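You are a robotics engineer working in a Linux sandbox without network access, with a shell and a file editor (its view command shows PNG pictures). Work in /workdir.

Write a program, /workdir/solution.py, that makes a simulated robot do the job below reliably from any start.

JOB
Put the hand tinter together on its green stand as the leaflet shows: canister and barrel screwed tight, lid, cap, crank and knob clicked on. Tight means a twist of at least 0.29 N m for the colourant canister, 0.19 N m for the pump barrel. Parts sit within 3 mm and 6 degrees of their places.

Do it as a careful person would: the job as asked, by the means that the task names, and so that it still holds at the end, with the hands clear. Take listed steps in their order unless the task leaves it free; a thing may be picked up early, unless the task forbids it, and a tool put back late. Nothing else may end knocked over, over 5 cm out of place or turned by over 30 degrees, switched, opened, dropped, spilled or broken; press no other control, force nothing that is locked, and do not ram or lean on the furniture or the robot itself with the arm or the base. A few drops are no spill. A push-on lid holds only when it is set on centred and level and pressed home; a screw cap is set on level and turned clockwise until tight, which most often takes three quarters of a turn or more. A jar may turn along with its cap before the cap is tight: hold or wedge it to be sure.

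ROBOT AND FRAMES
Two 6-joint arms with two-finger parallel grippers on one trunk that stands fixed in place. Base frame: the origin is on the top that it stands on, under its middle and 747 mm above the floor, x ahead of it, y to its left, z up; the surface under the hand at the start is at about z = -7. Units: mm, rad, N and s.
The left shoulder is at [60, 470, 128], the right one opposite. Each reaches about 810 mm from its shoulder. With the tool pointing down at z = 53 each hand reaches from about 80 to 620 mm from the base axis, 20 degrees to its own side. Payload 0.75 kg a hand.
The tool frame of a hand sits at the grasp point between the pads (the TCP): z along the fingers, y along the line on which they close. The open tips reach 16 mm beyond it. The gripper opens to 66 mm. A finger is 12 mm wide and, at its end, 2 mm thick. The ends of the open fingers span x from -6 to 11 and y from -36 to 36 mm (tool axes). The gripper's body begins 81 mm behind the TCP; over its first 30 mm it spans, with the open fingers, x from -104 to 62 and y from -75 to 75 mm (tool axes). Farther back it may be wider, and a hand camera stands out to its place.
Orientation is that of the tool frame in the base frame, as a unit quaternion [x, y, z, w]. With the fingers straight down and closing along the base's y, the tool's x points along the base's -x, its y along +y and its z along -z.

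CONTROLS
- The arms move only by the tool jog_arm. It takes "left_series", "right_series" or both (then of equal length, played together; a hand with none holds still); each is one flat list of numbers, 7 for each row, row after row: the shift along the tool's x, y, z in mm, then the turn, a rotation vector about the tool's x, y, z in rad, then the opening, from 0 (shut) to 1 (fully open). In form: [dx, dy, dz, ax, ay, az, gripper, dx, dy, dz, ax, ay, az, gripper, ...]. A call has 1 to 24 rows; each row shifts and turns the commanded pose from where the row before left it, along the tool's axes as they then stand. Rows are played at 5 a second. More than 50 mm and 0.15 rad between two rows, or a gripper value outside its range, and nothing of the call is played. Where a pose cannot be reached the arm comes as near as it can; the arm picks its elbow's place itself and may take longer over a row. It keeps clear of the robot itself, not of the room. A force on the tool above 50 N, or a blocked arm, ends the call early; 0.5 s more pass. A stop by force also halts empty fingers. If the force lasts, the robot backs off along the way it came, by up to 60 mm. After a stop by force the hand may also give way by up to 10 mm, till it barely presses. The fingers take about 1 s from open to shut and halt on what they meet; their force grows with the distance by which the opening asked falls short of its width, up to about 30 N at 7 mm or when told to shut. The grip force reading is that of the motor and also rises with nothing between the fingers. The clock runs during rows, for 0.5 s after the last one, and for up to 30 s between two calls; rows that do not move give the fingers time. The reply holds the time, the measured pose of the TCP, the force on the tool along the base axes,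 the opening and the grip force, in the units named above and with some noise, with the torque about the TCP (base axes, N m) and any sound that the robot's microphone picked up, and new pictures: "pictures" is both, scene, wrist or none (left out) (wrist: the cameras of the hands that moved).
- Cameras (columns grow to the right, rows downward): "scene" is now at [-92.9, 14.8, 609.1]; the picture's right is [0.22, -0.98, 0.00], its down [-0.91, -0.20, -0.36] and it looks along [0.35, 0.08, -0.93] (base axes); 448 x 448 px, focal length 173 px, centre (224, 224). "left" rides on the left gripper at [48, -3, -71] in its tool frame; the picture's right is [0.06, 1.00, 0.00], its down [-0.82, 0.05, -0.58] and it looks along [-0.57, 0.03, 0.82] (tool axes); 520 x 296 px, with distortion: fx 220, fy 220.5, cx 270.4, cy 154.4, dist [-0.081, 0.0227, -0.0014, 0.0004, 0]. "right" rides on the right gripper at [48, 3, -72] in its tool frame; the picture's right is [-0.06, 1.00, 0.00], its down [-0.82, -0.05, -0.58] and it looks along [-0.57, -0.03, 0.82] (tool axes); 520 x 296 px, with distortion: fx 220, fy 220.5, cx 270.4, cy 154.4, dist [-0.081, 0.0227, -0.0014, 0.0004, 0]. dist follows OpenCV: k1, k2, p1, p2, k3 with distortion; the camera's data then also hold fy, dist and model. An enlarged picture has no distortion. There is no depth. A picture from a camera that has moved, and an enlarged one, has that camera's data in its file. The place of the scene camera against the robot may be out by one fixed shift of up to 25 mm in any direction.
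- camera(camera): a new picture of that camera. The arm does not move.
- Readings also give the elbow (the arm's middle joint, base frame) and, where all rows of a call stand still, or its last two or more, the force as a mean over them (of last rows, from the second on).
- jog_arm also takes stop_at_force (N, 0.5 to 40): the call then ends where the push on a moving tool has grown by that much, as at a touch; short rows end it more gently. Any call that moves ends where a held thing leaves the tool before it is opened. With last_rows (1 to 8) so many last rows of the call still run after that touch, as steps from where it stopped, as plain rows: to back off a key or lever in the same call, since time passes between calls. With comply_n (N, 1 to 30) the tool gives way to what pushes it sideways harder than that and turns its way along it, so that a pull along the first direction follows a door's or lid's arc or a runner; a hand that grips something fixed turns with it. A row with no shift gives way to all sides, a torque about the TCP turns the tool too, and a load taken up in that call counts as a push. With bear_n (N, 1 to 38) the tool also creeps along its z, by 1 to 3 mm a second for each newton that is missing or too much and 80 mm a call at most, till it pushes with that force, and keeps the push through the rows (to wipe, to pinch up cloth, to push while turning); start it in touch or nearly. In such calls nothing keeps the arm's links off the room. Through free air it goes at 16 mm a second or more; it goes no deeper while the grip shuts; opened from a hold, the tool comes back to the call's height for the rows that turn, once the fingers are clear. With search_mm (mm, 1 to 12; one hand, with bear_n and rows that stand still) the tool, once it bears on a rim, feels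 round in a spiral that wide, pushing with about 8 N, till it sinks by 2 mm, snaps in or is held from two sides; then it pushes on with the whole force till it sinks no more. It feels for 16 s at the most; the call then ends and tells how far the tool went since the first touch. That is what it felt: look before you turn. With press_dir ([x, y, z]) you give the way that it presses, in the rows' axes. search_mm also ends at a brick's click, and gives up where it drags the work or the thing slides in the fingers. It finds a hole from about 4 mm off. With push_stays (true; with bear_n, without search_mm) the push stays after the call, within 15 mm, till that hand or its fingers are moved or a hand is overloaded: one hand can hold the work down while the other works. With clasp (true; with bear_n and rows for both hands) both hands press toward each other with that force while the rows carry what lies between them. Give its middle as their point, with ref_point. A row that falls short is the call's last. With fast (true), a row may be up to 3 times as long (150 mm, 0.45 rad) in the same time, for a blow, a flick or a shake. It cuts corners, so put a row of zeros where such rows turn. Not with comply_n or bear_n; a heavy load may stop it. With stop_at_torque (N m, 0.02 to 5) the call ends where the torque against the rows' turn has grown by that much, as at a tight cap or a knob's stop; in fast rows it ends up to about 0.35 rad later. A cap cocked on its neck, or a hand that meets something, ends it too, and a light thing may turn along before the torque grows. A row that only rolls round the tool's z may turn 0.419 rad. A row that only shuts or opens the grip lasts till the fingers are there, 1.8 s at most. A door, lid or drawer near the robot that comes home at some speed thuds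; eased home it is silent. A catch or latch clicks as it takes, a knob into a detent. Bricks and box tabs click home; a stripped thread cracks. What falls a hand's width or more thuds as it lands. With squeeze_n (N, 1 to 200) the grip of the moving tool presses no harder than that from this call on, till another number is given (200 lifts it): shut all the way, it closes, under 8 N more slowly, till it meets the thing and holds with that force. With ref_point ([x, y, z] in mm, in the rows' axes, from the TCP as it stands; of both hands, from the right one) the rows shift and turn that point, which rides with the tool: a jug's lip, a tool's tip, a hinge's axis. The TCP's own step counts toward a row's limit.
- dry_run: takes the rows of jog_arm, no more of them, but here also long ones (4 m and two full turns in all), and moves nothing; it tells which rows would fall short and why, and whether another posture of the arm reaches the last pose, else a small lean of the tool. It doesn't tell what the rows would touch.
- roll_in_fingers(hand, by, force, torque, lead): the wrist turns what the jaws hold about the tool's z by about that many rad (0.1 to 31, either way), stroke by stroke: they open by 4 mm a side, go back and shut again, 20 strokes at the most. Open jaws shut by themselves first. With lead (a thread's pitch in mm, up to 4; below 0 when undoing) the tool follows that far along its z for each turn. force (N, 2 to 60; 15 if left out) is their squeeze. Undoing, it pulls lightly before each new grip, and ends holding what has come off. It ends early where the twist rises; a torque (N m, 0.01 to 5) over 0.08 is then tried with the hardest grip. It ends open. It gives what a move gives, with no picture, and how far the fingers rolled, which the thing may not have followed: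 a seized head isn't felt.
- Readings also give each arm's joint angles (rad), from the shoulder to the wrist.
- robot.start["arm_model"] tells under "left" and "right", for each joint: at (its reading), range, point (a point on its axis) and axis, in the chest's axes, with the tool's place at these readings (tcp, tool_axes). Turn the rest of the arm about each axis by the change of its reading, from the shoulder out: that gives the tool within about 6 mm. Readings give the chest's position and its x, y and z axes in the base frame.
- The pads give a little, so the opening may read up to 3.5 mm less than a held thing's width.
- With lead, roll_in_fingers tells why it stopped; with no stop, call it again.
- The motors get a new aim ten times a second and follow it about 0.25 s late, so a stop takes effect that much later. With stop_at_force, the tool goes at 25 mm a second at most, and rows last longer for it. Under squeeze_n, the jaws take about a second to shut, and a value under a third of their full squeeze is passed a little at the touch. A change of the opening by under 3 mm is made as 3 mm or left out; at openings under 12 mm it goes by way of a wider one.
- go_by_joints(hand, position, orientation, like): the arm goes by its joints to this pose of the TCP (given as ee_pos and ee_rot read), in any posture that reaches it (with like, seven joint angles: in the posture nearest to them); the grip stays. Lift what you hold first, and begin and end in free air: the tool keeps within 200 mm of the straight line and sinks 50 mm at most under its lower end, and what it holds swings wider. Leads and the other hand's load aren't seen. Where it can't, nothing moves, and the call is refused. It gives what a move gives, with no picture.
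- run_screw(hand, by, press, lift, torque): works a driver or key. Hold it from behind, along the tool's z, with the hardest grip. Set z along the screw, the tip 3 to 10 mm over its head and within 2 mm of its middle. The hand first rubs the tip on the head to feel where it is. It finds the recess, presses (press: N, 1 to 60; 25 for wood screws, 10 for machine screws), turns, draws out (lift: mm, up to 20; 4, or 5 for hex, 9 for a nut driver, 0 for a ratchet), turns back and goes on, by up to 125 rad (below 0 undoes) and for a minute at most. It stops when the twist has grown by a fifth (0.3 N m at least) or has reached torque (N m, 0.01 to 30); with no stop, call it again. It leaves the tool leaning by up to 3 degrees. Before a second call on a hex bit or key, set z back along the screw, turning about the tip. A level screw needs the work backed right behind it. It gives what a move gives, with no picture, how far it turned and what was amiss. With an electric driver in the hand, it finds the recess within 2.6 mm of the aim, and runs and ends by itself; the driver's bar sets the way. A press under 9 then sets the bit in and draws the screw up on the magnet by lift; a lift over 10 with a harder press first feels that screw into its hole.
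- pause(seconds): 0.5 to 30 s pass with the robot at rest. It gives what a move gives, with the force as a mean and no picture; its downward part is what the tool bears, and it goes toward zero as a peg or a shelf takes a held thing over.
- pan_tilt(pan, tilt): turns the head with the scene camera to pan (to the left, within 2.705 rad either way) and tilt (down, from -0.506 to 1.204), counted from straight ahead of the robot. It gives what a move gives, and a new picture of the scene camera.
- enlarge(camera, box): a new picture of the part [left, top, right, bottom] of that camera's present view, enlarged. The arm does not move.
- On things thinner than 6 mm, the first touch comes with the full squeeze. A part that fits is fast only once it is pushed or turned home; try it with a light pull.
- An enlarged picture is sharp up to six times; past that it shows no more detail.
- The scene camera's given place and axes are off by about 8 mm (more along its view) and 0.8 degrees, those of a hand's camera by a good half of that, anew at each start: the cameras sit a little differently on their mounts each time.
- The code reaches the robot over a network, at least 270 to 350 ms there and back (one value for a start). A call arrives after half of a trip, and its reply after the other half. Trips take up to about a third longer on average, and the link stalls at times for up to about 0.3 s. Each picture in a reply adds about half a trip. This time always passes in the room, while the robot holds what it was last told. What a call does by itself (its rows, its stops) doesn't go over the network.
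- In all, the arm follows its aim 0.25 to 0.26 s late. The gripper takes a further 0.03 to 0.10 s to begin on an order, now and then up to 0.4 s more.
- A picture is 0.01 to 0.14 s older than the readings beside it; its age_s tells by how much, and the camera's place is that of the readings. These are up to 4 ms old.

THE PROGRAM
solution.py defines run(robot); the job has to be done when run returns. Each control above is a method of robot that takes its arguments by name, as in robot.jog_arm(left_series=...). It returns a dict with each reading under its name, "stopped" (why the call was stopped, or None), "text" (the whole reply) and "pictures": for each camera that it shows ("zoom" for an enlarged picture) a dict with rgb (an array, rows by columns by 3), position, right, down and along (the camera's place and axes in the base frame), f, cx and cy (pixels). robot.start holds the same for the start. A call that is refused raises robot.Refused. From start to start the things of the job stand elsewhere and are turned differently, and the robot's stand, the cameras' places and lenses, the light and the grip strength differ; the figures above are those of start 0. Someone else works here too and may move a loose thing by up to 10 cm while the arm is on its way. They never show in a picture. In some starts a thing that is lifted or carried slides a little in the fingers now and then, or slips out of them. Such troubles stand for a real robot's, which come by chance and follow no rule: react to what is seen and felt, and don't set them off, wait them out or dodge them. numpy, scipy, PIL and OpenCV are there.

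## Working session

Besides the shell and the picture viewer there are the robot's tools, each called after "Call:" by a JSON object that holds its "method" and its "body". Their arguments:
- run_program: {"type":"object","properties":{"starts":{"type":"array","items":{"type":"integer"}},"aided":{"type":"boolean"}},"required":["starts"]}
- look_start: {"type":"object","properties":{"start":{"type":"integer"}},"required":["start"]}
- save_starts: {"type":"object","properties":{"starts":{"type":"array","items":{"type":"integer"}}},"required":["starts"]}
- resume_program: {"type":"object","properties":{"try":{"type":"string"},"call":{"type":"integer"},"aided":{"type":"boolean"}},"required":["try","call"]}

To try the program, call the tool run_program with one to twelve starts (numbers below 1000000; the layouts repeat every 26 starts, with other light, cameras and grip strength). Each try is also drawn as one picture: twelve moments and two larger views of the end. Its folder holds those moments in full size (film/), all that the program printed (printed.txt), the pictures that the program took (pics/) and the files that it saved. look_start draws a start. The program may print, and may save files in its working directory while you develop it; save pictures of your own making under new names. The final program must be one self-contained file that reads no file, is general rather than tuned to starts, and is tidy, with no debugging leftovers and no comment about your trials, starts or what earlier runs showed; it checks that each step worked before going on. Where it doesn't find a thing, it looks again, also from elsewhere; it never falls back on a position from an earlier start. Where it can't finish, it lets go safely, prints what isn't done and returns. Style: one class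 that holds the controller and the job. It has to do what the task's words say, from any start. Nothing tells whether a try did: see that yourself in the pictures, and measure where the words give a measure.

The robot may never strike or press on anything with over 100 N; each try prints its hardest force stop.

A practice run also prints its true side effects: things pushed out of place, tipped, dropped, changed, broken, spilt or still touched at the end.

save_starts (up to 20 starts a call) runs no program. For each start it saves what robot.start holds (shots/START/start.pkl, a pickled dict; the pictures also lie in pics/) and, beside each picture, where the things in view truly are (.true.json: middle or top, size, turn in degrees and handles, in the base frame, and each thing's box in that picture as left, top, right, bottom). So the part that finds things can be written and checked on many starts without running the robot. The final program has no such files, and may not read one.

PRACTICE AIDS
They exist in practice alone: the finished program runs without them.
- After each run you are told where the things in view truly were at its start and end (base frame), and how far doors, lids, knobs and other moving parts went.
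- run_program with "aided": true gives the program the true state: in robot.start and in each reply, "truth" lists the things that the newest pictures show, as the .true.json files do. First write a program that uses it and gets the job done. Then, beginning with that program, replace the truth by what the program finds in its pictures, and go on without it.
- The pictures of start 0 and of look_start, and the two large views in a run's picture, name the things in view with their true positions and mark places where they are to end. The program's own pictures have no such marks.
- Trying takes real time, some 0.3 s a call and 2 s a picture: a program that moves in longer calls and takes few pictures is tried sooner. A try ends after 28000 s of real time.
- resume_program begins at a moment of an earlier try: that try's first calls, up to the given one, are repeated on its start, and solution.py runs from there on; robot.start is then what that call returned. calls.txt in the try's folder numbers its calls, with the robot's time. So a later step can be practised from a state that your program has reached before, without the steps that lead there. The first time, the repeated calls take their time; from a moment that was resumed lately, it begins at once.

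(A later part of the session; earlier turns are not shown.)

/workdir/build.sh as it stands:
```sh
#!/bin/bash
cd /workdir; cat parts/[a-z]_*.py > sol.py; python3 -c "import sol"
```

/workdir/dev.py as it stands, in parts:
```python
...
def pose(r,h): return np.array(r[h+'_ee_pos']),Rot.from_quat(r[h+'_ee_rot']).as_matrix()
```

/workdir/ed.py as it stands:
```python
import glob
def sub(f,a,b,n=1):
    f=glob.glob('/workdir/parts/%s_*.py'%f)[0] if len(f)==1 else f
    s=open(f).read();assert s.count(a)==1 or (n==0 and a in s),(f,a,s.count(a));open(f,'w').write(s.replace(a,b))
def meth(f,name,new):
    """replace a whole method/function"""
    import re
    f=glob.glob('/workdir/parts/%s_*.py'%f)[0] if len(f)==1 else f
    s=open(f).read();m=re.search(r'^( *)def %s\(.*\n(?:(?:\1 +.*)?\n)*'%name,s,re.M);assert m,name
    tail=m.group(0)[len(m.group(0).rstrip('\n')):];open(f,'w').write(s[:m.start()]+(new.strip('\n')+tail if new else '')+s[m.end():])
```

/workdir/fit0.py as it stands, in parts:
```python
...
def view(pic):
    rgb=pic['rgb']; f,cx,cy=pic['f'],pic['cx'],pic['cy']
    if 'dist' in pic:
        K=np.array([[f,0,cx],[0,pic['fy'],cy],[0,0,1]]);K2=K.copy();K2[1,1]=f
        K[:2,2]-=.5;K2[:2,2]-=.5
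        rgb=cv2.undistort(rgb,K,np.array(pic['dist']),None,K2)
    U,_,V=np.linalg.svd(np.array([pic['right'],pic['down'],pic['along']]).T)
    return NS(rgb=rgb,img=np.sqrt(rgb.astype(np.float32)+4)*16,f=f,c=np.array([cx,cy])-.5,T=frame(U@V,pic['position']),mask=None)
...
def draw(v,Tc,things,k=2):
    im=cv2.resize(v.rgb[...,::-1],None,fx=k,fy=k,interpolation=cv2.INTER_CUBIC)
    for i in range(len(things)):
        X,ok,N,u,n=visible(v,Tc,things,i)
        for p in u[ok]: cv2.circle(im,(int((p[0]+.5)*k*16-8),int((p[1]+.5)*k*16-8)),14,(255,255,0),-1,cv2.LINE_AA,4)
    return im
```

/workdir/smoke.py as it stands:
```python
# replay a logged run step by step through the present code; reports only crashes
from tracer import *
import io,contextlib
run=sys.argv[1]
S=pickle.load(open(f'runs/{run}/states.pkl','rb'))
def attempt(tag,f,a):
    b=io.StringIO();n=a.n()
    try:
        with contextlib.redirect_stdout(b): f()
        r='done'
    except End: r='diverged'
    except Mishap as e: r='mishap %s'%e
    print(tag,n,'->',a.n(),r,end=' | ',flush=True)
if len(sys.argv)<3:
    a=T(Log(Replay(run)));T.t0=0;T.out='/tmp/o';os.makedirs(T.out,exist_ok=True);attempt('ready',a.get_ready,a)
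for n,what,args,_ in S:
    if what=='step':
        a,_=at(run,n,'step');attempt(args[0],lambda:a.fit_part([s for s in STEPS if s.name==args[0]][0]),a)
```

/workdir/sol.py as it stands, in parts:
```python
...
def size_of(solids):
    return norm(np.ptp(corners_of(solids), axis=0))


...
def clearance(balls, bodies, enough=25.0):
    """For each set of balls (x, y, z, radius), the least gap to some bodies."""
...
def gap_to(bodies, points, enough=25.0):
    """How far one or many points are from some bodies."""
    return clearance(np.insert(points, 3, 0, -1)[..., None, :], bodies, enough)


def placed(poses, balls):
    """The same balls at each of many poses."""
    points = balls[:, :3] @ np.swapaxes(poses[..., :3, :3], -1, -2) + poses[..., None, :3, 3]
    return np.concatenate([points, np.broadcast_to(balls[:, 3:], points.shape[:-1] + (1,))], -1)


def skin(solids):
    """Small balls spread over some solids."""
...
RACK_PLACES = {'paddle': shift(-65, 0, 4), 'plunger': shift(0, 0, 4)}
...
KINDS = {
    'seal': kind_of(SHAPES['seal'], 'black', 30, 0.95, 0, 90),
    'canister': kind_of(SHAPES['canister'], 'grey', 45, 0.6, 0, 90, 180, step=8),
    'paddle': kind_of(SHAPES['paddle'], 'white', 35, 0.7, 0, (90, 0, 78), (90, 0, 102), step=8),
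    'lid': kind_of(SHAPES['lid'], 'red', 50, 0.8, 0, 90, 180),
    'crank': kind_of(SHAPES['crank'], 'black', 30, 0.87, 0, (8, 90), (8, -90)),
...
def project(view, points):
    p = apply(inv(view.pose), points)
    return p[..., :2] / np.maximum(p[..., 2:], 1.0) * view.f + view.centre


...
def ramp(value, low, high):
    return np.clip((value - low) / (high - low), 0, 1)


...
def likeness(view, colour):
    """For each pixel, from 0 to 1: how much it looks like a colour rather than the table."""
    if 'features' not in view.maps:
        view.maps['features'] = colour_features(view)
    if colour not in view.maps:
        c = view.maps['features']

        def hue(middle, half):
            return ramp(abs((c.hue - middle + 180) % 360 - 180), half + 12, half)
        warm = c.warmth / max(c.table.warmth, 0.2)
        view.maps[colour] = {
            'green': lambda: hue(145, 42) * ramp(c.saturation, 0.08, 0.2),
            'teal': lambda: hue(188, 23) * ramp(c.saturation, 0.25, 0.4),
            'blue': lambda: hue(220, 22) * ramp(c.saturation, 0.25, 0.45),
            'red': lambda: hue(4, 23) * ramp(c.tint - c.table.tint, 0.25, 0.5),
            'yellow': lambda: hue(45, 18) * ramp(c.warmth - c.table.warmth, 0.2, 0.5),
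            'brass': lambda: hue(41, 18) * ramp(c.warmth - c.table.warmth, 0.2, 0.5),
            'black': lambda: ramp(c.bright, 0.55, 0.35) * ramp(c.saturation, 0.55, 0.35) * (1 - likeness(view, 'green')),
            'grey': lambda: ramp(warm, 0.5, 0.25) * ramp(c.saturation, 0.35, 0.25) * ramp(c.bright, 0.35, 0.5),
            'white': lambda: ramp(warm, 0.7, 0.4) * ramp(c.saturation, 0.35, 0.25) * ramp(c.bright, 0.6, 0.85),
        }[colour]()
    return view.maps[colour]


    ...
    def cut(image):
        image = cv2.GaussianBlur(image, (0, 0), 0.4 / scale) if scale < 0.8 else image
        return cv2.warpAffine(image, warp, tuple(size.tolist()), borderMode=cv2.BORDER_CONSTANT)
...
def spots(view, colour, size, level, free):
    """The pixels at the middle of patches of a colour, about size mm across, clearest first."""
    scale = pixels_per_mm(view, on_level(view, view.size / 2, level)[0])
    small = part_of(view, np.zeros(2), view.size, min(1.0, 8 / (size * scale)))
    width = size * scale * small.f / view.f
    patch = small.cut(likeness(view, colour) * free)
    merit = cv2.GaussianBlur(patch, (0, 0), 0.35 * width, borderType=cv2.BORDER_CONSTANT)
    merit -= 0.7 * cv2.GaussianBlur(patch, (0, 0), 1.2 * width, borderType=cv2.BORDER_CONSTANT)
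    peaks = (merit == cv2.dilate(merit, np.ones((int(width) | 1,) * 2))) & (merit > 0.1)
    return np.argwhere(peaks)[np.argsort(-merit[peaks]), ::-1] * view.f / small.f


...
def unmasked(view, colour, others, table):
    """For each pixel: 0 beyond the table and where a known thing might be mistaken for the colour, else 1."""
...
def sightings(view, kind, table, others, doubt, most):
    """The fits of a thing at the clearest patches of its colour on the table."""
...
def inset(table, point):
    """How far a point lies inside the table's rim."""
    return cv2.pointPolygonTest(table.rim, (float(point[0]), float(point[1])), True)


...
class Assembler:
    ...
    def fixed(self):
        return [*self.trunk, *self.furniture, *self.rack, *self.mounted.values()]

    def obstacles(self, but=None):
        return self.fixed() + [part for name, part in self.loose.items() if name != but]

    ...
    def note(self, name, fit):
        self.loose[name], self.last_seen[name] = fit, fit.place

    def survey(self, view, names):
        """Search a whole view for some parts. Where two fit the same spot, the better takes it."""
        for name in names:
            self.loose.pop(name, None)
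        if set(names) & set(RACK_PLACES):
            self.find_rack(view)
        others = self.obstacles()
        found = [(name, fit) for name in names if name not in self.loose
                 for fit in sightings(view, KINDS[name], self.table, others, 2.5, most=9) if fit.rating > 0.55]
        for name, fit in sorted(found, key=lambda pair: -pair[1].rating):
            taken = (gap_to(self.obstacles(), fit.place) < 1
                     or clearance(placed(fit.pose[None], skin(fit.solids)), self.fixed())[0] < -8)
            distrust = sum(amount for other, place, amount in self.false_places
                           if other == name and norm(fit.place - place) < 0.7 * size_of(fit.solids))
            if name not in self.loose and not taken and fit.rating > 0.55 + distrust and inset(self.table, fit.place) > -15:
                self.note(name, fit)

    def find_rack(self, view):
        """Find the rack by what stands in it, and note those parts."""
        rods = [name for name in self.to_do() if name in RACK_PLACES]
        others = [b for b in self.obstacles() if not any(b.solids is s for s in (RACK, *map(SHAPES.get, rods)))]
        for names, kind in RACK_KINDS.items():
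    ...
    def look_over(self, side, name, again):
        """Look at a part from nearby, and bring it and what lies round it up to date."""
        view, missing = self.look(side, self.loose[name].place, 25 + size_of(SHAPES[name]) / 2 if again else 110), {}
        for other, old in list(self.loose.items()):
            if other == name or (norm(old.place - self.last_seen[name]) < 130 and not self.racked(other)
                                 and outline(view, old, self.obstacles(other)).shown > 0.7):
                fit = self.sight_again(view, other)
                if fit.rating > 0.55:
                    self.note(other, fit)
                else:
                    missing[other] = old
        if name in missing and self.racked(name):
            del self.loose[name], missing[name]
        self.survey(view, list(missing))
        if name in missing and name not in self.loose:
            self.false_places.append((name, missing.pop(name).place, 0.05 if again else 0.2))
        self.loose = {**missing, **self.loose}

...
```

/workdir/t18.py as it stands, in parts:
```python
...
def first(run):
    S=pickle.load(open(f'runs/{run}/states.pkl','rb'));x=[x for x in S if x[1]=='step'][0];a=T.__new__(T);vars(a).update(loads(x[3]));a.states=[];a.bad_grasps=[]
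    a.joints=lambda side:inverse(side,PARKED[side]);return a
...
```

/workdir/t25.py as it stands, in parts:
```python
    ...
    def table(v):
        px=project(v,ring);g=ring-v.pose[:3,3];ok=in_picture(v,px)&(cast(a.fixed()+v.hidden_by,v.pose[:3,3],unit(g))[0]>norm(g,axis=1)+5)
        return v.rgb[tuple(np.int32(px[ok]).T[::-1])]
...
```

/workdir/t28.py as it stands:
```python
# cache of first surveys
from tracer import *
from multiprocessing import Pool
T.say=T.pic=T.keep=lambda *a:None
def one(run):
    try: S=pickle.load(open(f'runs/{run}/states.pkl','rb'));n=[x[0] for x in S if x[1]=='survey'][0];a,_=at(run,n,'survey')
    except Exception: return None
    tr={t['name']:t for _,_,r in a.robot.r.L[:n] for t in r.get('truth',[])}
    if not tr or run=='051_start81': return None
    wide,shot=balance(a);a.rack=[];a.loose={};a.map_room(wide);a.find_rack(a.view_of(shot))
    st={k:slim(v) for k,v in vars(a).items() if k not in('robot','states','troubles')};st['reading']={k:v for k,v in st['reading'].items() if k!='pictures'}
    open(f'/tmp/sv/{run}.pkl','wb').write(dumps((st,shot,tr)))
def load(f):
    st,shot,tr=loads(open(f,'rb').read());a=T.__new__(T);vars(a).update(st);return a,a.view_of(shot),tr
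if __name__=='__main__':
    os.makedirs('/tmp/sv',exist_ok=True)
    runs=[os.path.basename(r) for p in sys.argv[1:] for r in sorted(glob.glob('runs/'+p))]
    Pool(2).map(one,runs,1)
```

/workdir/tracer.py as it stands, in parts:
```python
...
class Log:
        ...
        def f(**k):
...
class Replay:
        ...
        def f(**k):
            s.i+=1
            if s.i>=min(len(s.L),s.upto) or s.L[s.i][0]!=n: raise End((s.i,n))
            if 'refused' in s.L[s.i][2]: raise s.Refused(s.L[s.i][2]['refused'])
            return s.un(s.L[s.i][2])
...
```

View /tmp/m.jpg

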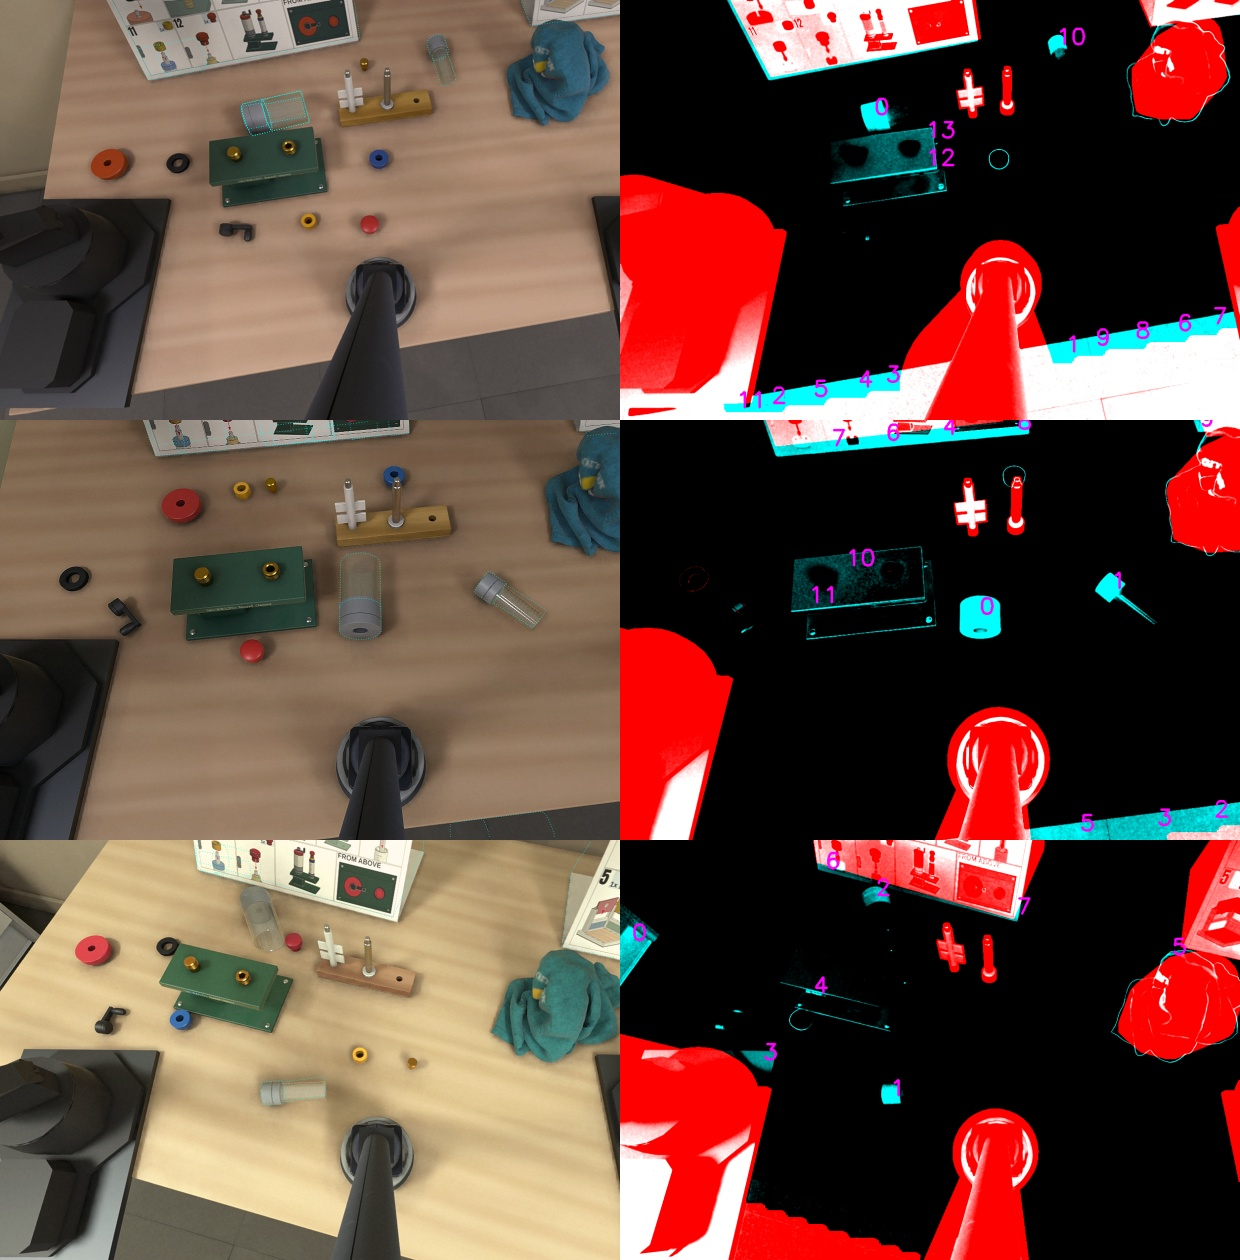

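```bash
cd /workdir && cat > /tmp/e.py <<'E'
from ed import *
sub('d','''    """The pixels at the middle of patches of a colour, about size mm across, clearest first."""''','''    """The pixels at the middle of patches of a colour, about size mm across. Clear ones in the open come first."""''')
sub('d','''    return np.argwhere(peaks)[np.argsort(-merit[peaks]), ::-1] * view.f / small.f''','''    merit *= cv2.GaussianBlur(small.cut(free), (0, 0), 1.2 * width, borderType=cv2.BORDER_CONSTANT) ** 2
    return np.argwhere(peaks)[np.argsort(-merit[peaks]), ::-1] * view.f / small.f''')
sub('d','''            'black': lambda: ramp(c.bright, 0.55, 0.35) * ramp(c.saturation, 0.55, 0.35) * (1 - likeness(view, 'green')),
            'grey': lambda: ramp(warm, 0.5, 0.25) * ramp(c.saturation, 0.35, 0.25) * ramp(c.bright, 0.35, 0.5),
            'white': lambda: ramp(warm, 0.7, 0.4) * ramp(c.saturation, 0.35, 0.25) * ramp(c.bright, 0.6, 0.85),
''','''            'black': lambda: dull(0.55, 0.35) * ramp(c.bright, 0.55, 0.35),
            'grey': lambda: dull(0.35, 0.25) * ramp(c.bright, 0.35, 0.5) * ramp(warm, 0.5, 0.25),
            'white': lambda: dull(0.35, 0.25) * ramp(c.bright, 0.6, 0.85) * ramp(warm, 0.7, 0.4),
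''')
sub('d','''        warm = c.warmth / max(c.table.warmth, 0.2)
''','''
        def dull(*saturations):
            return ramp(c.saturation, *saturations) * (1 - likeness(view, 'green'))
        warm = c.warmth / max(c.table.warmth, 0.2)
''')
meth('g','survey','''    def survey(self, view, names):
        """Search a whole view for some parts. Where two fit the same spot, the better takes it.

        From the head a fainter fit will do if all of it shows, since a hand's camera checks it later.
        """
        for name in names:
            self.loose.pop(name, None)
        if set(names) & set(RACK_PLACES):
            self.find_rack(view)
        others = self.obstacles()
        found = [(name, fit) for name in names if name not in self.loose
                 for fit in sightings(view, KINDS[name], self.table, others, 2.5, most=9) if fit.rating > 0.4]
        for name, fit in sorted(found, key=lambda pair: -pair[1].rating * pair[1].shown):
            taken = (gap_to(self.obstacles(), fit.place) < 1
                     or clearance(placed(fit.pose[None], skin(fit.solids)), self.fixed())[0] < -8)
            least = 0.43 if view.shot.camera == 'scene' and fit.shown > 0.9 and fit.level == self.table.height else 0.55
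            least += sum(distrust for other, place, distrust in self.false_places
                         if other == name and norm(fit.place - place) < 0.7 * size_of(fit.solids))
            if name not in self.loose and not taken and fit.rating > least and inset(self.table, fit.place) > -15:
                self.note(name, fit)
''')
sub('g','''        if name in missing and name not in self.loose:
            self.false''','''        if name in missing and (name not in self.loose or norm(self.loose[name].place - missing[name].place) > 50):
            self.false''')
E
./py /tmp/e.py && ./build.sh && cat > t32.py <<'E'
# first surveys from the cache
from t28 import *
def one(f):
    a,v,tr=load(f);a.survey(v,list(KINDS));L=a.loose
    return os.path.basename(f)[:-4],[L[k].rating*(1 if NAMES[k] in tr and norm((L[k].place-tr[NAMES[k]]['centre'])[:2])<22 else -1) if k in L else 0 for k in KINDS],[NAMES[k] in tr for k in KINDS]
if __name__=='__main__':
    O=Pool(2).map(one,sorted(glob.glob('/tmp/sv/*.pkl')),1);np.set_printoptions(precision=2);print(len(O),list(KINDS));print(np.percentile([o[1] for o in O],[0,5,50],axis=0))
    for o in O:
        if min(o[1])<.55: print(o[0],[(n,round(float(x),2),t) for n,x,t in zip(KINDS,o[1],o[2]) if x<.55])
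E
time ./py t32.py
```

```text
66 ['seal', 'canister', 'paddle', 'lid', 'crank', 'valve', 'barrel', 'plunger', 'cap', 'collar', 'knob']
[[0.86 0.   0.87 0.92 0.   0.   0.   0.87 0.79 0.66 0.86]
 [0.96 0.58 0.94 0.94 0.91 0.91 0.57 0.94 0.89 0.81 1.  ]
 [1.05 0.96 1.02 1.04 1.03 1.01 1.04 1.02 1.01 1.02 1.07]]
050_start32 [('canister', 0.0, True)]
051_start79 [('canister', 0.53, True)]
051_start83 [('canister', 0.0, True), ('barrel', 0.0, True)]
051_start85 [('canister', 0.0, True)]
053_start18 [('crank', 0.0, True)]
054_start44 [('crank', 0.0, True)]
054_start46 [('barrel', 0.44, True)]
057_start107 [('barrel', 0.51, True)]
057_start114 [('valve', 0.0, True)]
real	8m35.495s
user	16m49.379s
sys	0m0.783s
```

```bash
cd /workdir && sed -n 1,300p parts/h_job.py
```

```text
    # ------------------------------------------------------------ choosing a grasp

    def ease(self, side, name, pose, rise, aside=0.0):
        """How well each grasp of a part at a pose can be come to, and left upward by rise.

        The open fingers stand aside by a share of their play.
        """
        grasps = grasps_of(name)
        tools = pose @ grasps.tools
        tools[:, :, 3] += tools[:, :, 1] * (aside * (grasps.opening - grasps.width) / 2)[:, None]
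        index = np.flatnonzero((tools[:, 2, 2] < -0.3) & (abs(tools[:, 2, 1]) < 0.55))
        tools = tools[index]
        q = inverse(side, np.array([tools, tools @ shift(0, 0, -20), tools @ shift(0, 0, -NEAR),
                                    shift(0, 0, min(rise / 2, 25)) @ tools, shift(0, 0, rise) @ tools]))
        score, others = np.full(len(index), -np.inf), self.obstacles(name) + self.limits
        for opening in np.unique(grasps.opening):
            some = np.flatnonzero(self.reaches(side, q).all(0) & (grasps.opening[index] == opening))
            balls = arm_balls(side, q[:, some], hand_balls(opening))
            above, slim = balls[..., 2] - balls[..., 3] - self.table.height, balls[..., 3] < 11
            high = np.where(slim, above - min(self.sunk(name, pose), 0) > 1.2, above > 4).all((0, 2))
            some, balls = some[high], balls[:, high]
            if len(some):
                slim = balls[0, 0, :, 3] < 11
                tips = clearance(balls[:, :, slim], others, 8).min(0)
                rest = clearance(balls[:, :, ~slim], others, 16).min(0)
                trunk = clearance(placed(tools[some], hand_balls(opening)), self.trunk, 50)
                score[some] = np.where((tips > 1) & (rest > 1),
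                                       1.5 * (tips - 8) + 0.8 * (rest - 16) - (50 - trunk) ** 3 / 1500, -np.inf)
        score -= awkwardness(q).max(0) + 8 * abs(tools[:, 2, 1]) + 6 * abs(aside)
        for bad, near, cost in self.bad_grasps:
            score[(norm((tools - bad)[:, :3, 3], axis=1) < near) & (angle_between(tools, bad) < near * DEG)] -= cost
        good = score > -np.inf
        return Record(side=side, pose=pose, rise=rise, index=index[good], tools=tools[good], score=score[good], q=q[0, good])

    def sunk(self, name, pose):
        """The height of a part's lowest point over the table; below zero by the error of measurement."""
        return apply(pose, corners_of(SHAPES[name]))[:, 2].min() - self.table.height

    def carry(self, name, here, there):
        """The best way to take a part from one pose to another in one grip."""
        grasps = grasps_of(name)
        if not len(here.index) or not len(there.index):
            return Record(score=-np.inf)
        start = here.score - grasps.cost[here.index] - 1.5 * np.sqrt(abs(here.q - self.joints(here.side)).max(1))
        total = start[:, None] + there.score - 0.5 * abs(here.q[:, None] - there.q).max(2)
        total[grasps.key[here.index, None] != grasps.key[there.index]] = -np.inf
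        i, j = np.unravel_index(total.argmax(), total.shape)
        first, second = here.index[i], there.index[j]
        return Record(score=total[i, j], name=name, side=here.side, rise=here.rise, goal=there.pose, direct=False,
                      tool=here.tools[i], grasp=grasps.tools[second], width=grasps.width[first],
                      opening=grasps.opening[first])

    def plan(self, step, favoured, aside):
        """How to move a part next: to its place, or to a spot where it can be gripped better."""
        name, pose = step.name, self.loose[step.name].pose
        entry = self.on_stand(step.x, step.entry)[:3, 3] - pose[:3, 3]
        rise = max(45, entry[2] + 12) if norm(entry[:2]) < 30 else 45
        home = self.ease('left', name, self.on_stand(step.x, step.rest), step.entry - step.rest + HOVER)
        here = [self.ease('left', name, pose, rise, aside)]
        best = self.carry(name, here[0], home)
        best.direct = True
        best.score += 10 * (favoured == 'left')
        if best.score < -20 or favoured == 'right':
            here = [h for h in (*here, self.ease('right', name, pose, rise, aside)) if len(h.index)]
            for spot in self.free_spots(name) if here else []:
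                for (stage, onward), h in product(self.stages(name, spot, home), here):
                    option = self.carry(name, h, stage if h.side == 'left' else self.ease('right', name, stage.pose, 45))
                    option.score += onward / 2 - 6 - 3 * (stage.pose[2, 2] < 0.9) + 10 * (h.side == favoured)
                    best = max(best, option, key=lambda o: o.score)
        return best

    def stages(self, name, spot, home):
        """The ways to set a part down on a spot, each with how well it gets home from there."""
        stages = [self.ease('left', name, shift(*spot) @ rest, 45) for rest in set_downs(name)]
        onward = [max(self.carry(name, stage, home).score, -150) for stage in stages]
        regrips = np.array([[self.carry(name, first, second).score - 15 for second in stages] for first in stages])
        for _ in range(2):
            onward = np.maximum(onward, (regrips + onward).max(1))
        return list(zip(stages, onward))

    def allowed_plan(self, step, favoured):
        """The best plan that the robot allows, if any. In a tight spot one finger may have to hug the part."""
        for _ in range(10):
            plans = [self.plan(step, favoured, 0.0)]
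            if plans[0].score < -30:
                plans += [self.plan(step, favoured, aside) for aside in (-0.8, 0.8)]
            plan = max(plans, key=lambda other: other.score)
            if plan.score == -np.inf:
                break
            if all(self.allows(plan.side, plan.tool @ shift(0, 0, -back)) for back in (0, NEAR)):
                return plan
            self.bad_grasps += [(plan.tool, 10, np.inf), (plan.tool, 25, 5)]
        return None

    def free_spots(self, name):
        """A few open places on the table, between the part and the stand."""
        points = np.array([(x, y, self.table.height) for x in range(120, 480, 30) for y in range(-150, 480, 30)])
        room = np.minimum(gap_to(self.obstacles(name), points + 10 * Z, 110), [inset(self.table, p) - 30 for p in points])
        merit = room - 0.08 * norm(points - self.last_seen[name], axis=1)
        merit[room < size_of(SHAPES[name]) / 2 + 5] = -np.inf
        chosen = []
        while len(chosen) < 5 and merit.max() > -np.inf:
            chosen.append(points[merit.argmax()])
            merit[norm(points - chosen[-1], axis=1) < 100] = -np.inf
        return chosen

    # ------------------------------------------------------------ handling

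    def reach_for(self, step):
        """Bring a hand before a part, looking at it on the way, and return the plan that still holds."""
        name, looked, hopeless = step.name, None, 0
        for count in range(9):
            if name not in self.loose:
                self.search(name)
                looked = None
            plan = self.allowed_plan(step, looked)
            if plan:
                side, before, far = plan.side, plan.tool @ shift(0, 0, -NEAR), plan.tool @ shift(0, 0, -FAR)
                left = untwist(inv(self.tool(side)) @ before)
                if looked == side and norm(left[:3]) < 12 + 2 * count and norm(left[3:]) < 0.3:
                    return plan
                self.bad_grasps.append((plan.tool, 30, 8))
                self.call_on(side)
                if self.hands[side].opening != plan.opening:
                    self.grip(side, plan.opening)
                self.travel(side, far if looked != side and self.room(side, inverse(side, far[None]))[0] > 10 else before)
            else:
                hopeless += 1
                side = hopeless < 3 and self.peek(self.loose[name].place[None], np.ones(1))[0]
                if not side:
                    self.false_places.append((name, self.loose.pop(name).place, 0.15))
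                    raise Mishap('no hand can get at it')
            self.look_over(side, name, looked == side)
            if plan and name in self.loose:
                self.bad_grasps.pop()
            looked = side
        raise Mishap('its place stays unsure')

    def take(self, plan):
        side, hand = plan.side, self.hands[plan.side]
        if hand.opening != plan.opening:
            self.grip(side, plan.opening)
        self.bad_grasps.append((plan.tool, 25, 5))
        self.reach_in(side, plan.tool)
        self.grip(side, 0, squeeze_n=SOFT_SQUEEZE if plan.name in SOFT else FULL_SQUEEZE)
        place = self.loose.pop(plan.name).place
        if not (-9.5 if plan.name in SOFT else -5) < self.reading[side + '_width'] - plan.width < 2:
            self.false_places.append((plan.name, place, 0.08))
            raise Mishap('the grip missed')
        off = inv(self.tool(side)) @ plan.tool
        pose, site = off @ inv(plan.grasp), apply(off, PADS)
        pose = nudged(pose, site, np.r_[-site[1] * Y, pose[1, 2] * np.cross(Y, pose[:3, 2])])  # the pads square it up
        hand.load = Record(name=plan.name, solids=SHAPES[plan.name], width=plan.width, opening=plan.opening, pose=pose)
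        if self.glide(side, shift(0, 0, plan.rise) @ self.tool(side), 5, stop_at_force=BUMP + 5):
            raise Mishap('it is caught')
        self.bad_grasps.pop()

    def reach_in(self, side, tool):
        """Bring the open fingers round something, moving along them."""
        for back, allowed in ((32, 25), (18, 25), (10, 6), (4, 6), (0, 1.7)):
            goal = tool @ shift(0, 0, -back)
            stopped = self.glide(side, goal, 4, free=back > 15, stop_at_force=BUMP)
            if not stopped and norm((self.tool(side) - goal)[:3, 3]) > allowed:
                stopped = self.glide(side, goal, stop_at_force=BUMP)
            if stopped or norm((self.tool(side) - goal)[:3, 3]) > max(allowed, 6):
                raise Mishap('the fingers met something')

    def check_load(self, side, view):
        """Measure how the part lies between the fingers: it may have slid or swung."""
        load, tool = self.hands[side].load, self.tool(side)
        kind, local = KINDS[load.name], Record(**vars(view))
        local.pose, local.hidden_by = inv(tool) @ view.pose, [body(view.shot.fingers, np.eye(4))]
        others = [body(b.solids, inv(tool) @ b.pose) for b in self.mounted.values()]
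        squash = 1 - (self.reading[side + '_width'] + 0.8) / load.width if load.name in SOFT else 0
        solids = moved(load.solids, frame(np.eye(3) - squash * np.outer(load.pose[1, :3], load.pose[1, :3])))

        def fit_from(pose):
            fit = refine(local, body(solids, pose), others, [1.8, 0.8, 1.8, 0.02, 0.05, 0.04], 3.5)
            change = fit.pose @ inv(load.pose)
            surprise = np.hypot(norm(apply(change, PADS) - PADS) / 3, angle_between(fit.pose, load.pose) / (4 * DEG))
            fit.rating = (fit.support + fit.all_round) / 2 / kind.usual - 0.06 * np.log(1 + surprise ** 2)
            return fit

        slides = [s for s in (-16, -11, -7, -3, 0, 3, 7, 12, 17) if abs(s - 4) < max(9, size_of(solids) / 5)]
        starts = [nudged(load.pose, PADS, np.r_[-slide * tool[2, :3] * (1, 0, 1), swing * DEG * Y])
                  for slide, swing in product(slides, (0, -4, 4, -10, 10, -20, 20))]
        fit = max(map(fit_from, starts), key=lambda other: other.rating)
        if not kind.is_round:
            fit = max(fit, *map(fit_from, fit.pose @ turn(Z, np.arange(-20, 21, 4) * DEG)), key=lambda other: other.rating)
        if fit.rating < 0.5 or self.reading[side + '_width'] < 0.75 * load.width:
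            raise Mishap('it does not lie well between the fingers')
        load.pose = fit.pose
        return fit

    def lower(self, side, pose, caught, rocks=0):
        """Lower the load to a pose, or until it bears on something. Returns the height of its foot.

        The joints are springs, so the length of a step bounds its push. Below caught it may push harder.
        """
        load, stalls = self.hands[side].load, 0
        reached = self.foot_height(side)
        while reached > pose[2, 3] and stalls < (4 if pose[2, 3] + 7 < reached < caught else 2) and not self.clicked:
            if rocks > 0 and stalls < 2:
                self.rock(side, 3 + 1.5 * stalls)
            else:
                self.glide(side, shift(0, 0, reached - pose[2, 3] - 4 - stalls) @ pose @ inv(load.pose), 2.5)
            before, reached = reached, self.foot_height(side)
            stalls, rocks = (stalls + 1, rocks) if before - reached < 1.1 else (0, rocks - 1)
        return reached

    def let_go(self, side, level=None):
        hand = self.hands[side]
        self.relax(side)
        load, hand.load = hand.load, None
        pose = self.tool(side) @ load.pose
        self.note(load.name, Record(solids=load.solids, pose=pose, level=level, rating=0.0,
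                                    place=apply(pose, middle_of(load.solids))))
        self.grip(side, load.opening)
        self.withdraw(side)

    def set_down(self, side, pose):
        """Put the load on the table."""
        load = self.hands[side].load
        self.travel(side, shift(0, 0, 35) @ pose @ inv(load.pose))
        self.check_load(side, self.look(side, apply(self.tool(side) @ load.pose, middle_of(load.solids)), 60))
        self.come_down(side, shift(0, 0, 7) @ pose @ inv(load.pose))
        self.lower(side, shift(0, 0, -2) @ pose, -np.inf)
        self.let_go(side, self.table.height)

    def fetch(self, step):
        """Get a part into the left hand, held so that it can go to its place."""
        for _ in range(5):
            plan = self.reach_for(step)
            self.take(plan)
            if plan.direct:
                return
            self.set_down(plan.side, plan.goal)
        raise Mishap('no good grip was found')

    # ------------------------------------------------------------ assembling

    def check_base(self, step, view, others):
        """Measure where what a part goes on lies, as this posture of the arm sees it."""
        stand = stand_pose(self.errors)
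        solids = [s for name in step.on for s in moved(self.mounted[name].solids, inv(stand) @ self.mounted[name].pose)]
        others = others + [b for name, b in self.mounted.items() if name not in step.on]
        fit = refine(view, body(solids, stand), others, [2, 2, 1.5, 0.002, 0.002, 0.002], 3)
        self.bias = (fit.pose @ shift(step.x, 0, step.rest) - stand @ shift(step.x, 0, step.rest))[:3, 3]
        if fit.support < 0.4:
            self.bias = np.zeros(3)
        return fit

    def insert(self, step):
        """Set the part in the left hand on its place, and let go."""
        load = self.hands['left'].load
        for _ in range(3):
            self.travel('left', self.on_stand(step.x, step.entry + HOVER) @ inv(load.pose))
            view = self.look_at_column(step, step.entry + HOVER)
            self.check_load('left', view)
            self.check_base(step, view, [body(load.solids, self.tool('left') @ load.pose)])
            start, end = (self.on_stand(step.x, height) @ inv(load.pose) for height in (step.entry + 5, step.rest))
            self.check_way(start, end)
            self.come_down('left', start)
            if self.feel_in(step):
                self.let_go('left')
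                return
            self.glide('left', shift(0, 0, HOVER - 5) @ start, 5)
        raise Mishap('it does not go in')

    def feel_in(self, step):
        """Lower the load on its place. Where it stands on a rim, lift it and try the next likeliest spot.

        Tells whether it may be let go: it is caught, or else so far down that it cannot fall off.
        """
        grid = np.mgrid[-4:4.1:0.25, -4:4.1:0.25, :1].reshape(3, -1).T
        chance = 1 / (1 + (norm(grid, axis=1) / 2) ** 2)
        entry, caught = self.on_stand(step.x, step.entry)[:3, 3], self.on_stand(step.x, step.caught)[2, 3]
        reached, depth = entry[2], step.caught - 5 if step.name in STIFF else step.rest - 2
        for count in range(6):
            aim, foot = grid[chance.argmax()], self.hands['left'].load.pose[:3, 3]
            self.take_aim('left', foot, np.r_[entry[:2], reached] + aim, free=reached > entry[2] - 2.5)
            tried = apply(self.tool('left'), foot) - entry
            reached = self.lower('left', shift(*aim) @ self.on_stand(step.x, depth), caught, rocks=3)
            if step.name in STIFF:
                reached = self.drive(step, caught)
            if reached < caught or self.clicked or (count == 5 and reached < entry[2] - 20):
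                return True
            chance *= 1 - 0.9 * np.exp(-(norm((grid - tried)[:, :2], axis=1) / 1.1) ** 4)
            self.rock('left', -POISE)
        return False

    def drive(self, step, caught):
        """Push a stiff part in, harder while it hardly moves. Returns the height of its foot."""
        load, home = self.hands['left'].load, self.on_stand(step.x, step.home)
        goal, held = home @ inv(load.pose), load.pose
        force, stalls, reached = 9, 0, self.foot_height('left')
        while force < 37 and reached > home[2, 3] - 4 + 5 * stalls:
            self.bear('left', force, 5 if reached > caught - 10 else 8, goal)
            before, reached = reached, self.foot_height('left')
            if reached < caught - 10 <= before:
```

```bash
cd /workdir && sed -n 301,572p parts/h_job.py
```

```text
                self.check_load('left', self.look_at_column(step, step.entry))
            if reached > caught or (inv(held) @ load.pose)[2, 3] > 12:
                break
            force += 3 * (before - reached < 5)
            stalls += before - reached < 1 and reached < home[2, 3] + 6
            reached = self.foot_height('left')
        return self.foot_height('left')

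    def check_way(self, start, end):
        """Make sure that the hand, as it holds the part now, can go from one pose to another."""
        q = inverse('left', between(start, end, 15))
        balls = hand_balls(self.hands['left'].load.opening)
        if not self.reaches('left', q).all() or clearance(arm_balls('left', q, balls), self.obstacles()).min() < -2:
            raise Mishap('it has moved too far between the fingers')

    def look_at_column(self, step, foot):
        low, high = min(foot, step.entry) - 30, max(foot, min(step.entry, step.caught + 30)) + step.height
        low = min(low, step.rest) if step.entry - step.rest < 50 else low
        return self.look_at('left', apply(self.on_stand(step.x, 0), turned('', (36, low), (36, high)).corners))

    def inspect(self, step, heights):
        """Look at a part's place. Tells whether the part stands there, its foot at one of some heights."""
        kind, view = KINDS[step.name], self.look_at_column(step, heights[0])
        self.check_base(step, view, [body(kind.solids, self.on_stand(step.x, heights[0]))])
        place, others = self.on_stand(step.x, 0), [b for name, b in self.mounted.items() if name != step.name]
        known = [inv(place) @ self.loose[step.name].pose] if step.name in self.loose else []
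        known = [pose for pose in known if norm(pose[:2, 3]) < 40]

        def fit_from(pose, spread):
            spreads = [spread, spread, 1 + spread, spread / 35, spread / 35, 0.15]
            fit = refine(view, body(kind.solids, place @ pose), others, spreads, 3.5 if pose[2, 2] > 0.95 else 7)
            fit = rated(view, kind, fit, others)
            if spread == 1:
                fit.rating = fit.all_round / kind.usual * ramp(fit.shown, 0.2, 0.45)
            return fit

        fit = best_of(fit_from(shift(0, 0, foot), 1) for foot in heights)
        rivals = [fit_from(shift(0, 0, foot), 1) for foot in np.arange(max(heights) + 5, step.entry + 3, 4)]
        if fit.rating < 0.85:
            rivals += [fit_from(pose, 5) for pose in known + misplacements(step)]
            rivals += [fit_from(turn(Z, way * DEG) @ shift(0, 0, heights[0]), 1)
                       for way in range(15, 0 if kind.is_round else 360, 15)]
        fit = max(fit, *rivals, key=lambda other: other.rating + 0.12 * (other is fit))
        offset = inv(place) @ fit.pose
        ray = unit((offset - inv(place) @ view.pose)[:3, 3])  # along it, the fit is least sure
        offset[:3, 3] -= ray * np.clip(offset[:2, 3] @ ray[:2] / (ray[:2] @ ray[:2] + 0.1), -4, 4)
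        lean, heading = np.arccos(min(offset[2, 2], 1)), 0 if kind.is_round else np.arctan2(offset[1, 0], offset[0, 0])
        heading = np.arctan(np.tan(heading)) if step.name == 'paddle' else heading
        aligned = abs(heading) < 3 * DEG
        stands = norm(offset[:2, 3]) < 3 and offset[2, 3] < max(heights) + 3.5 and lean < 8 * DEG and aligned
        if fit.rating > 0.62:
            fit.level = None
            fit.stuck = norm(offset[:2, 3]) < 4.5 and offset[2, 3] < step.caught + 2 and aligned
            self.note(step.name, fit)
        elif known:
            del self.loose[step.name]
        return fit.rating > 0.62 and stands

    def confirm(self, step, *heights):
        """Inspect a part from where the hand is, and if that leaves a doubt, from elsewhere too."""
        top, tool = self.on_stand(step.x, step.rest + step.height), self.tool('left')
        steepness = unit((tool @ self.mount('left') - top)[:3, 3])[2]
        if steepness < 0.975 and norm((tool - top)[:2, 3]) < 90 and self.inspect(step, heights):
            if steepness < 0.9 or self.loose[step.name].rating > 0.95:
                return True
        self.face(step)
        return self.inspect(step, heights)

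    def free_sector(self, step, tool, opening):
        """The widest angle that the upright hand can roll through round a part, and the pose where that begins."""
        q = np.tile(inverse('left', tool), (59, 1))
        q[:, 5] = np.linspace(-2.9, 2.9, 59) + self.offsets('left')[5]
        tools = forward('left', q)
        room = np.min([self.room('left', inverse('left', shift(0, 0, height) @ tools), opening, step.name)
                       for height in (step.home - step.rest, 0, 25)], 0)
        runs = [list(run) for free, run in groupby(range(len(room)), lambda i: room[i] > 2) if free]
        run = max(runs, key=len, default=[])
        if len(run) < 3:
            raise Mishap('there is no room to turn it')
        return 0.1 * (len(run) - 1), tools[run[0]]

    def screw(self, step):
        """Turn a part clockwise, stroke by stroke, until the twist shows that it is tight.

        The wrist springs back from such a stop, so last strokes follow in which the pads slip.
        """
        width, height, squeeze = SCREW_GRIPS[step.name]
        opening, clear = min(WIDEST, width + 12), step.height - height + 25
        stroke, first = self.free_sector(step, self.on_stand(step.x, step.rest + height + TIP) @ pointing(0), opening)
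        self.grip('left', opening)
        self.travel('left', shift(0, 0, clear) @ first)
        if self.come_down('left', first, stop_at_force=BUMP):
            raise Mishap('the fingers met something')
        total, limit, stops, tight = 0.0, TURNS + 4, 0, False
        while total < limit - 0.05:
            start = shift(0, 0, -min(total, TURNS) * LEAD) @ first
            self.roll(inverse('left', start)[5] - self.joints('left')[5], 0.35, 0)
            if norm((self.tool('left') - start)[:3, 3]) > 1.3:
                self.glide('left', start, free=True)
            self.grip('left', 0, squeeze_n=squeeze if total < TURNS + 0.5 or tight else FULL_SQUEEZE)
            if not -5 < self.reading['left_width'] - width < 2:
                raise Mishap('it is not between the fingers')
            before, angle = self.joints('left')[5], min(stroke, limit - total, max(TURNS - total, 0) + 0.7)
            stopped = self.roll(angle, 0.2 if total + angle < TURNS - 1 else 0.1, LEAD if total < TURNS else 0,
                                **({} if tight else {'stop_at_torque': 1.25 * step.torque}))
            total += max(self.joints('left')[5] - before, 0) if stopped else angle
            stops = stops + 1 if stopped else 0
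            if stopped and (total > TURNS - 1 or stops == 3):
                tight, limit = True, total + 0.4
                self.tight |= total > TURNS - 1
            self.grip('left', opening)
        self.glide('left', shift(0, 0, clear + 10) @ self.tool('left'))
        return tight

    def roll(self, angle, step, lead, **options):
        """Turn the left hand about its own axis, going along it by lead for each rad."""
        self.anchor('left')
        hand, count = self.hands['left'], int(abs(angle) / step) + 1
        hand.command = inverse('left', forward('left', hand.command) @ shift(0, 0, lead * angle))
        hand.command[5] += angle
        return self.jog('left', np.tile([0, 0, lead, 0, 0, 1], (count, 1)) * angle / count, **options)

    def press(self, step, pose):
        """Press a part home with the fingertips, until it clicks if it is to. A stiff rod is held by its end."""
        stiff = step.name in STIFF
        height = corners_of([s for s in SHAPES[step.name] if abs(s.middle[0]) < 1])[:, 2].max() - 7 * stiff
        top, home = apply(pose, height * Z), self.on_stand(step.x, step.home + height)[:3, 3]
        tool = self.pressing_pose(step, top, home, pose[:3, 2])
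        self.grip('left', step.tips)
        self.travel('left', shift(0, 0, 36) @ tool)
        if self.come_down('left', shift(0, 0, 5) @ tool, stop_at_force=BUMP):
            raise Mishap('the fingers met something')
        self.take_aim('left', (PAD_X, 0, TIP), top, True)
        self.rock('left', 5)
        if stiff:
            self.grip('left', 0, squeeze_n=FULL_SQUEEZE)
        goal = shift(*home - top) @ tool
        forces = [15, 25, 33, 38] if step.snaps else list(range(10, 39, 4 if stiff else 8))
        while forces and self.tool('left')[2, 3] > goal[2, 3] + (-6 if step.snaps or stiff else 0.5):
            before = self.tool('left')[2, 3]
            self.bear('left', forces[0], 7, goal)
            if before - self.tool('left')[2, 3] < 6 and forces.pop(0) >= step.firmly and self.clicked:
                break
        if stiff:
            self.relax('left')
            self.grip('left', step.tips)
        self.glide('left', shift(0, 0, 40) @ self.tool('left'), 8)
        return self.clicked or not step.snaps

    def pressing_pose(self, step, top, home, axis):
        """The upright hand with its tips on a point, turned so that they would level a cocked part."""
        tools = shift(*top) @ pointing(self.random.uniform(0, 2 * np.pi, 60)) @ shift(-PAD_X, 0, -TIP)
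        q = inverse('left', np.array([shift(*way) @ tools for way in (home - top, 0 * Z, 30 * Z)]))
        room = clearance(arm_balls('left', np.nan_to_num(q), hand_balls(step.tips)[hand_balls(0)[:, 3] > 2]),
                         self.obstacles(step.name), 12).min(0)
        merit = room + 50 * abs(tools[:, :3, 1] @ axis) - awkwardness(q[0]) - abs(q[0] - self.joints('left')).max(1)
        merit[~(self.reaches('left', q).all(0) & (room > 0))] = -np.inf
        if merit.max() == -np.inf:
            raise Mishap('there is no room to press it')
        return tools[merit.argmax()]

    @contextmanager
    def avoiding(self, thing):
        self.furniture.append(thing)
        try:
            yield
        finally:
            self.furniture.pop()

    def face(self, step):
        """Bring the open left hand where it sees a part's place aslant."""
        self.call_on('left')
        self.grip('left', WIDEST)
        target = self.on_stand(step.x, step.rest + step.height / 2)[:3, 3]
        column = turned('', (30, DECK), (30, min(step.entry, step.caught + 60) + step.height))
        with self.avoiding(body([column], self.on_stand(step.x, 0))):
            options = self.vantages('left', target, (150 + step.height / 2, 200 + step.height / 2), 12)
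            options = self.random.permutation(options)[:60]
            if not len(options):
                raise Mishap('its place cannot be looked at')
            part = body(SHAPES[step.name], self.on_stand(step.x, step.rest))
            others = [b for name, b in self.mounted.items() if name != step.name]
            cameras = [Record(pose=tool @ self.mount('left'), hidden_by=[], **vars(HAND_LENS))
                       for tool in forward('left', options)]
            cost = [8 * abs(unit(c.pose[:3, 3] - target)[2] - 0.6) - 5 * outline(c, part, others).shown for c in cameras]
            cost += awkwardness(options) + abs(options - self.joints('left')).max(1) / 2
            self.travel('left', forward('left', options[cost.argmin()]))

    def recover(self):
        """After a mishap: put down what is still held, and draw the hands clear."""
        for side, hand in self.hands.items():
            if hand.load and self.clicked:
                self.let_go(side)
            elif hand.load:
                self.put_away(side)
            elif norm(self.tool(side)[:3, 3] - PARKED[side][:3, 3]) > 60:
                if hand.opening == 0:
                    self.grip(side, min(WIDEST, self.reading[side + '_width'] + 12))
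                self.withdraw(side)

    def put_away(self, side):
        """Lay the load on a free spot of the table, as it is held, feeling for the table."""
        load, tool = self.hands[side].load, self.tool(side)
        try:
            self.withdraw(side)
            self.last_seen[load.name] = tool[:3, 3]
            below = apply(frame(tool[:3, :3]) @ load.pose, corners_of(load.solids))[:, 2].min()
            goals = np.array([shift(*spot + (30 - below) * Z) @ turn(Z, angle) @ frame(tool[:3, :3])
                              for spot in self.free_spots(load.name) for angle in (0, 0.7, -0.7, 1.5, -1.5)])
            room = self.room(side, inverse(side, goals.reshape(-1, 4, 4)))
            if len(room) and room.max() > 5:
                self.travel(side, goals[room.argmax()])
                self.lower(side, shift(0, 0, -45) @ self.tool(side) @ load.pose, -np.inf)
        finally:
            if self.hands[side].load:
                self.let_go(side, self.table.height)

    def fit_part(self, step):
        """One attempt at a step of the leaflet.

        A part that was pressed in vain is lifted and set on again; one that has clicked or got tight never is.
        """
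        fast = self.clicked or self.tight
        seated = fast or (self.brought and self.confirm(step, step.rest, step.home) and not self.in_vain)
        self.in_vain = False
        if not seated:
            self.fetch(step)
            self.brought = True
            self.insert(step)
            seated = self.clicked or self.confirm(step, step.rest)
        if not seated and not (step.tips and getattr(self.loose.get(step.name), 'stuck', False)):
            raise Mishap('it does not sit on its place')
        if step.torque and not self.screw(step):
            raise Mishap('it does not get tight')
        if not seated or step.firmly or (step.snaps and not self.clicked):
            self.in_vain = not self.press(step, self.on_stand(step.x, step.rest) if seated else self.loose[step.name].pose)
            if self.in_vain:
                raise Mishap('it does not click')
        if not (fast or self.clicked or (seated and step.home == step.rest) or self.confirm(step, step.home)):
            raise Mishap('it is not home')
        self.loose.pop(step.name, None)
        self.mounted[step.name] = body(SHAPES[step.name], stand_pose(self.errors) @ shift(step.x, 0, step.home))

    def try_step(self, step):
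        self.clicked = self.tight = self.brought = self.in_vain = False
        self.bad_grasps.clear()
        for attempt in range(ATTEMPTS):
            try:
                if attempt:
                    self.recover()
                self.fit_part(step)
                return
            except self.troubles as trouble:
                print(f'{step.name}: {trouble}')
        raise Mishap(f'the {step.name} could not be fitted')

    def run(self):
        try:
            self.get_ready()
            for step in STEPS:
                self.try_step(step)
        except self.troubles as trouble:
            print(f'Giving up: {trouble}. Not done: {", ".join(self.to_do())}.')
        for finish in (self.recover, lambda: self.park('left'), lambda: self.park('right')):
            try:
                finish()
            except self.troubles as trouble:
                print(f'While clearing the hands: {trouble}')


def run(robot):
    Assembler(robot).run()
```

```bash
cd /workdir && cat > t33.py <<'E'
from t28 import *
ims=[]
for run,name in(('057_start114','valve'),('053_start18','crank'),('051_start79','canister')):
    a,v,tr=load(f'/tmp/sv/{run}.pkl');k=KINDS[name];c=np.array(tr[NAMES[name]]['centre']);others=a.obstacles()
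    F=sightings(v,k,a.table,others,2.5,20);print(run,[(i,int(norm((f.place-c)[:2])),round(float(f.rating),2),round(f.shown,2)) for i,f in enumerate(F) if f.shown and norm((f.place-c)[:2])<50])
    x,y=np.int32(project(v,c));like=np.uint8(np.dstack([255*np.float32(likeness(v,k.colour))]*2+[255-255*unmasked(v,k.colour,others,a.table)]))
    ims.append(np.vstack([cv2.getRectSubPix(i,(300,220),(int(x),int(y))) for i in(draw(v,[],1,others=False),like)]))
cv2.imwrite('/tmp/m.jpg',np.hstack(ims))
E
./py t33.py; cat solution.py
```

```text
057_start114 [(1, 14, 0.34, np.float64(0.33))]
053_start18 [(5, 21, 0.12, np.float64(0.36))]
051_start79 [(0, 4, 0.53, np.float64(1.0))]
import sys; sys.path.insert(0,'/workdir')
import tracer
def run(robot): tracer.go(robot)
```

View /tmp/m.jpg

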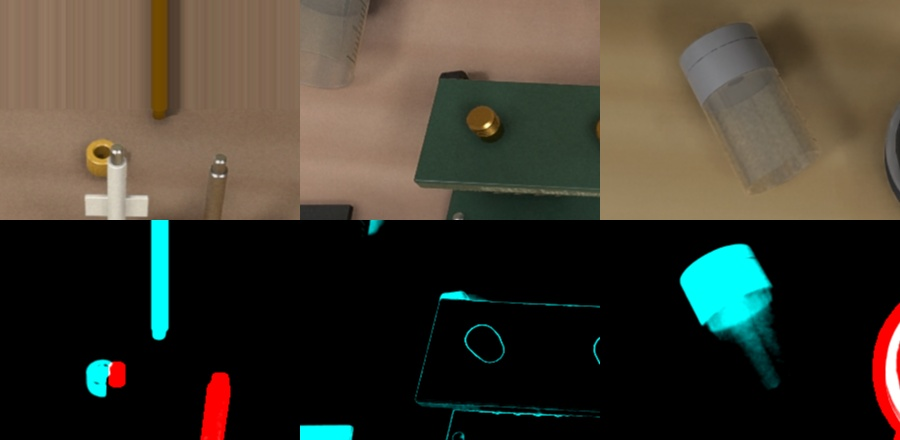

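```bash
cd /workdir && ./py smoke.py 053_start25 x
```

```text
seal 56 -> 95 mishap it slipped out of the fingers | seal 98 -> 142 done | canister 142 -> 221 done | paddle 221 -> 278 done | lid 278 -> 333 done | crank 333 -> 384 done | valve 384 -> 427 done | barrel 427 -> 598 done | plunger 598 -> 652 done | cap 652 -> 714 done | collar 714 -> 765 done | knob 765 -> 818 done | 
```

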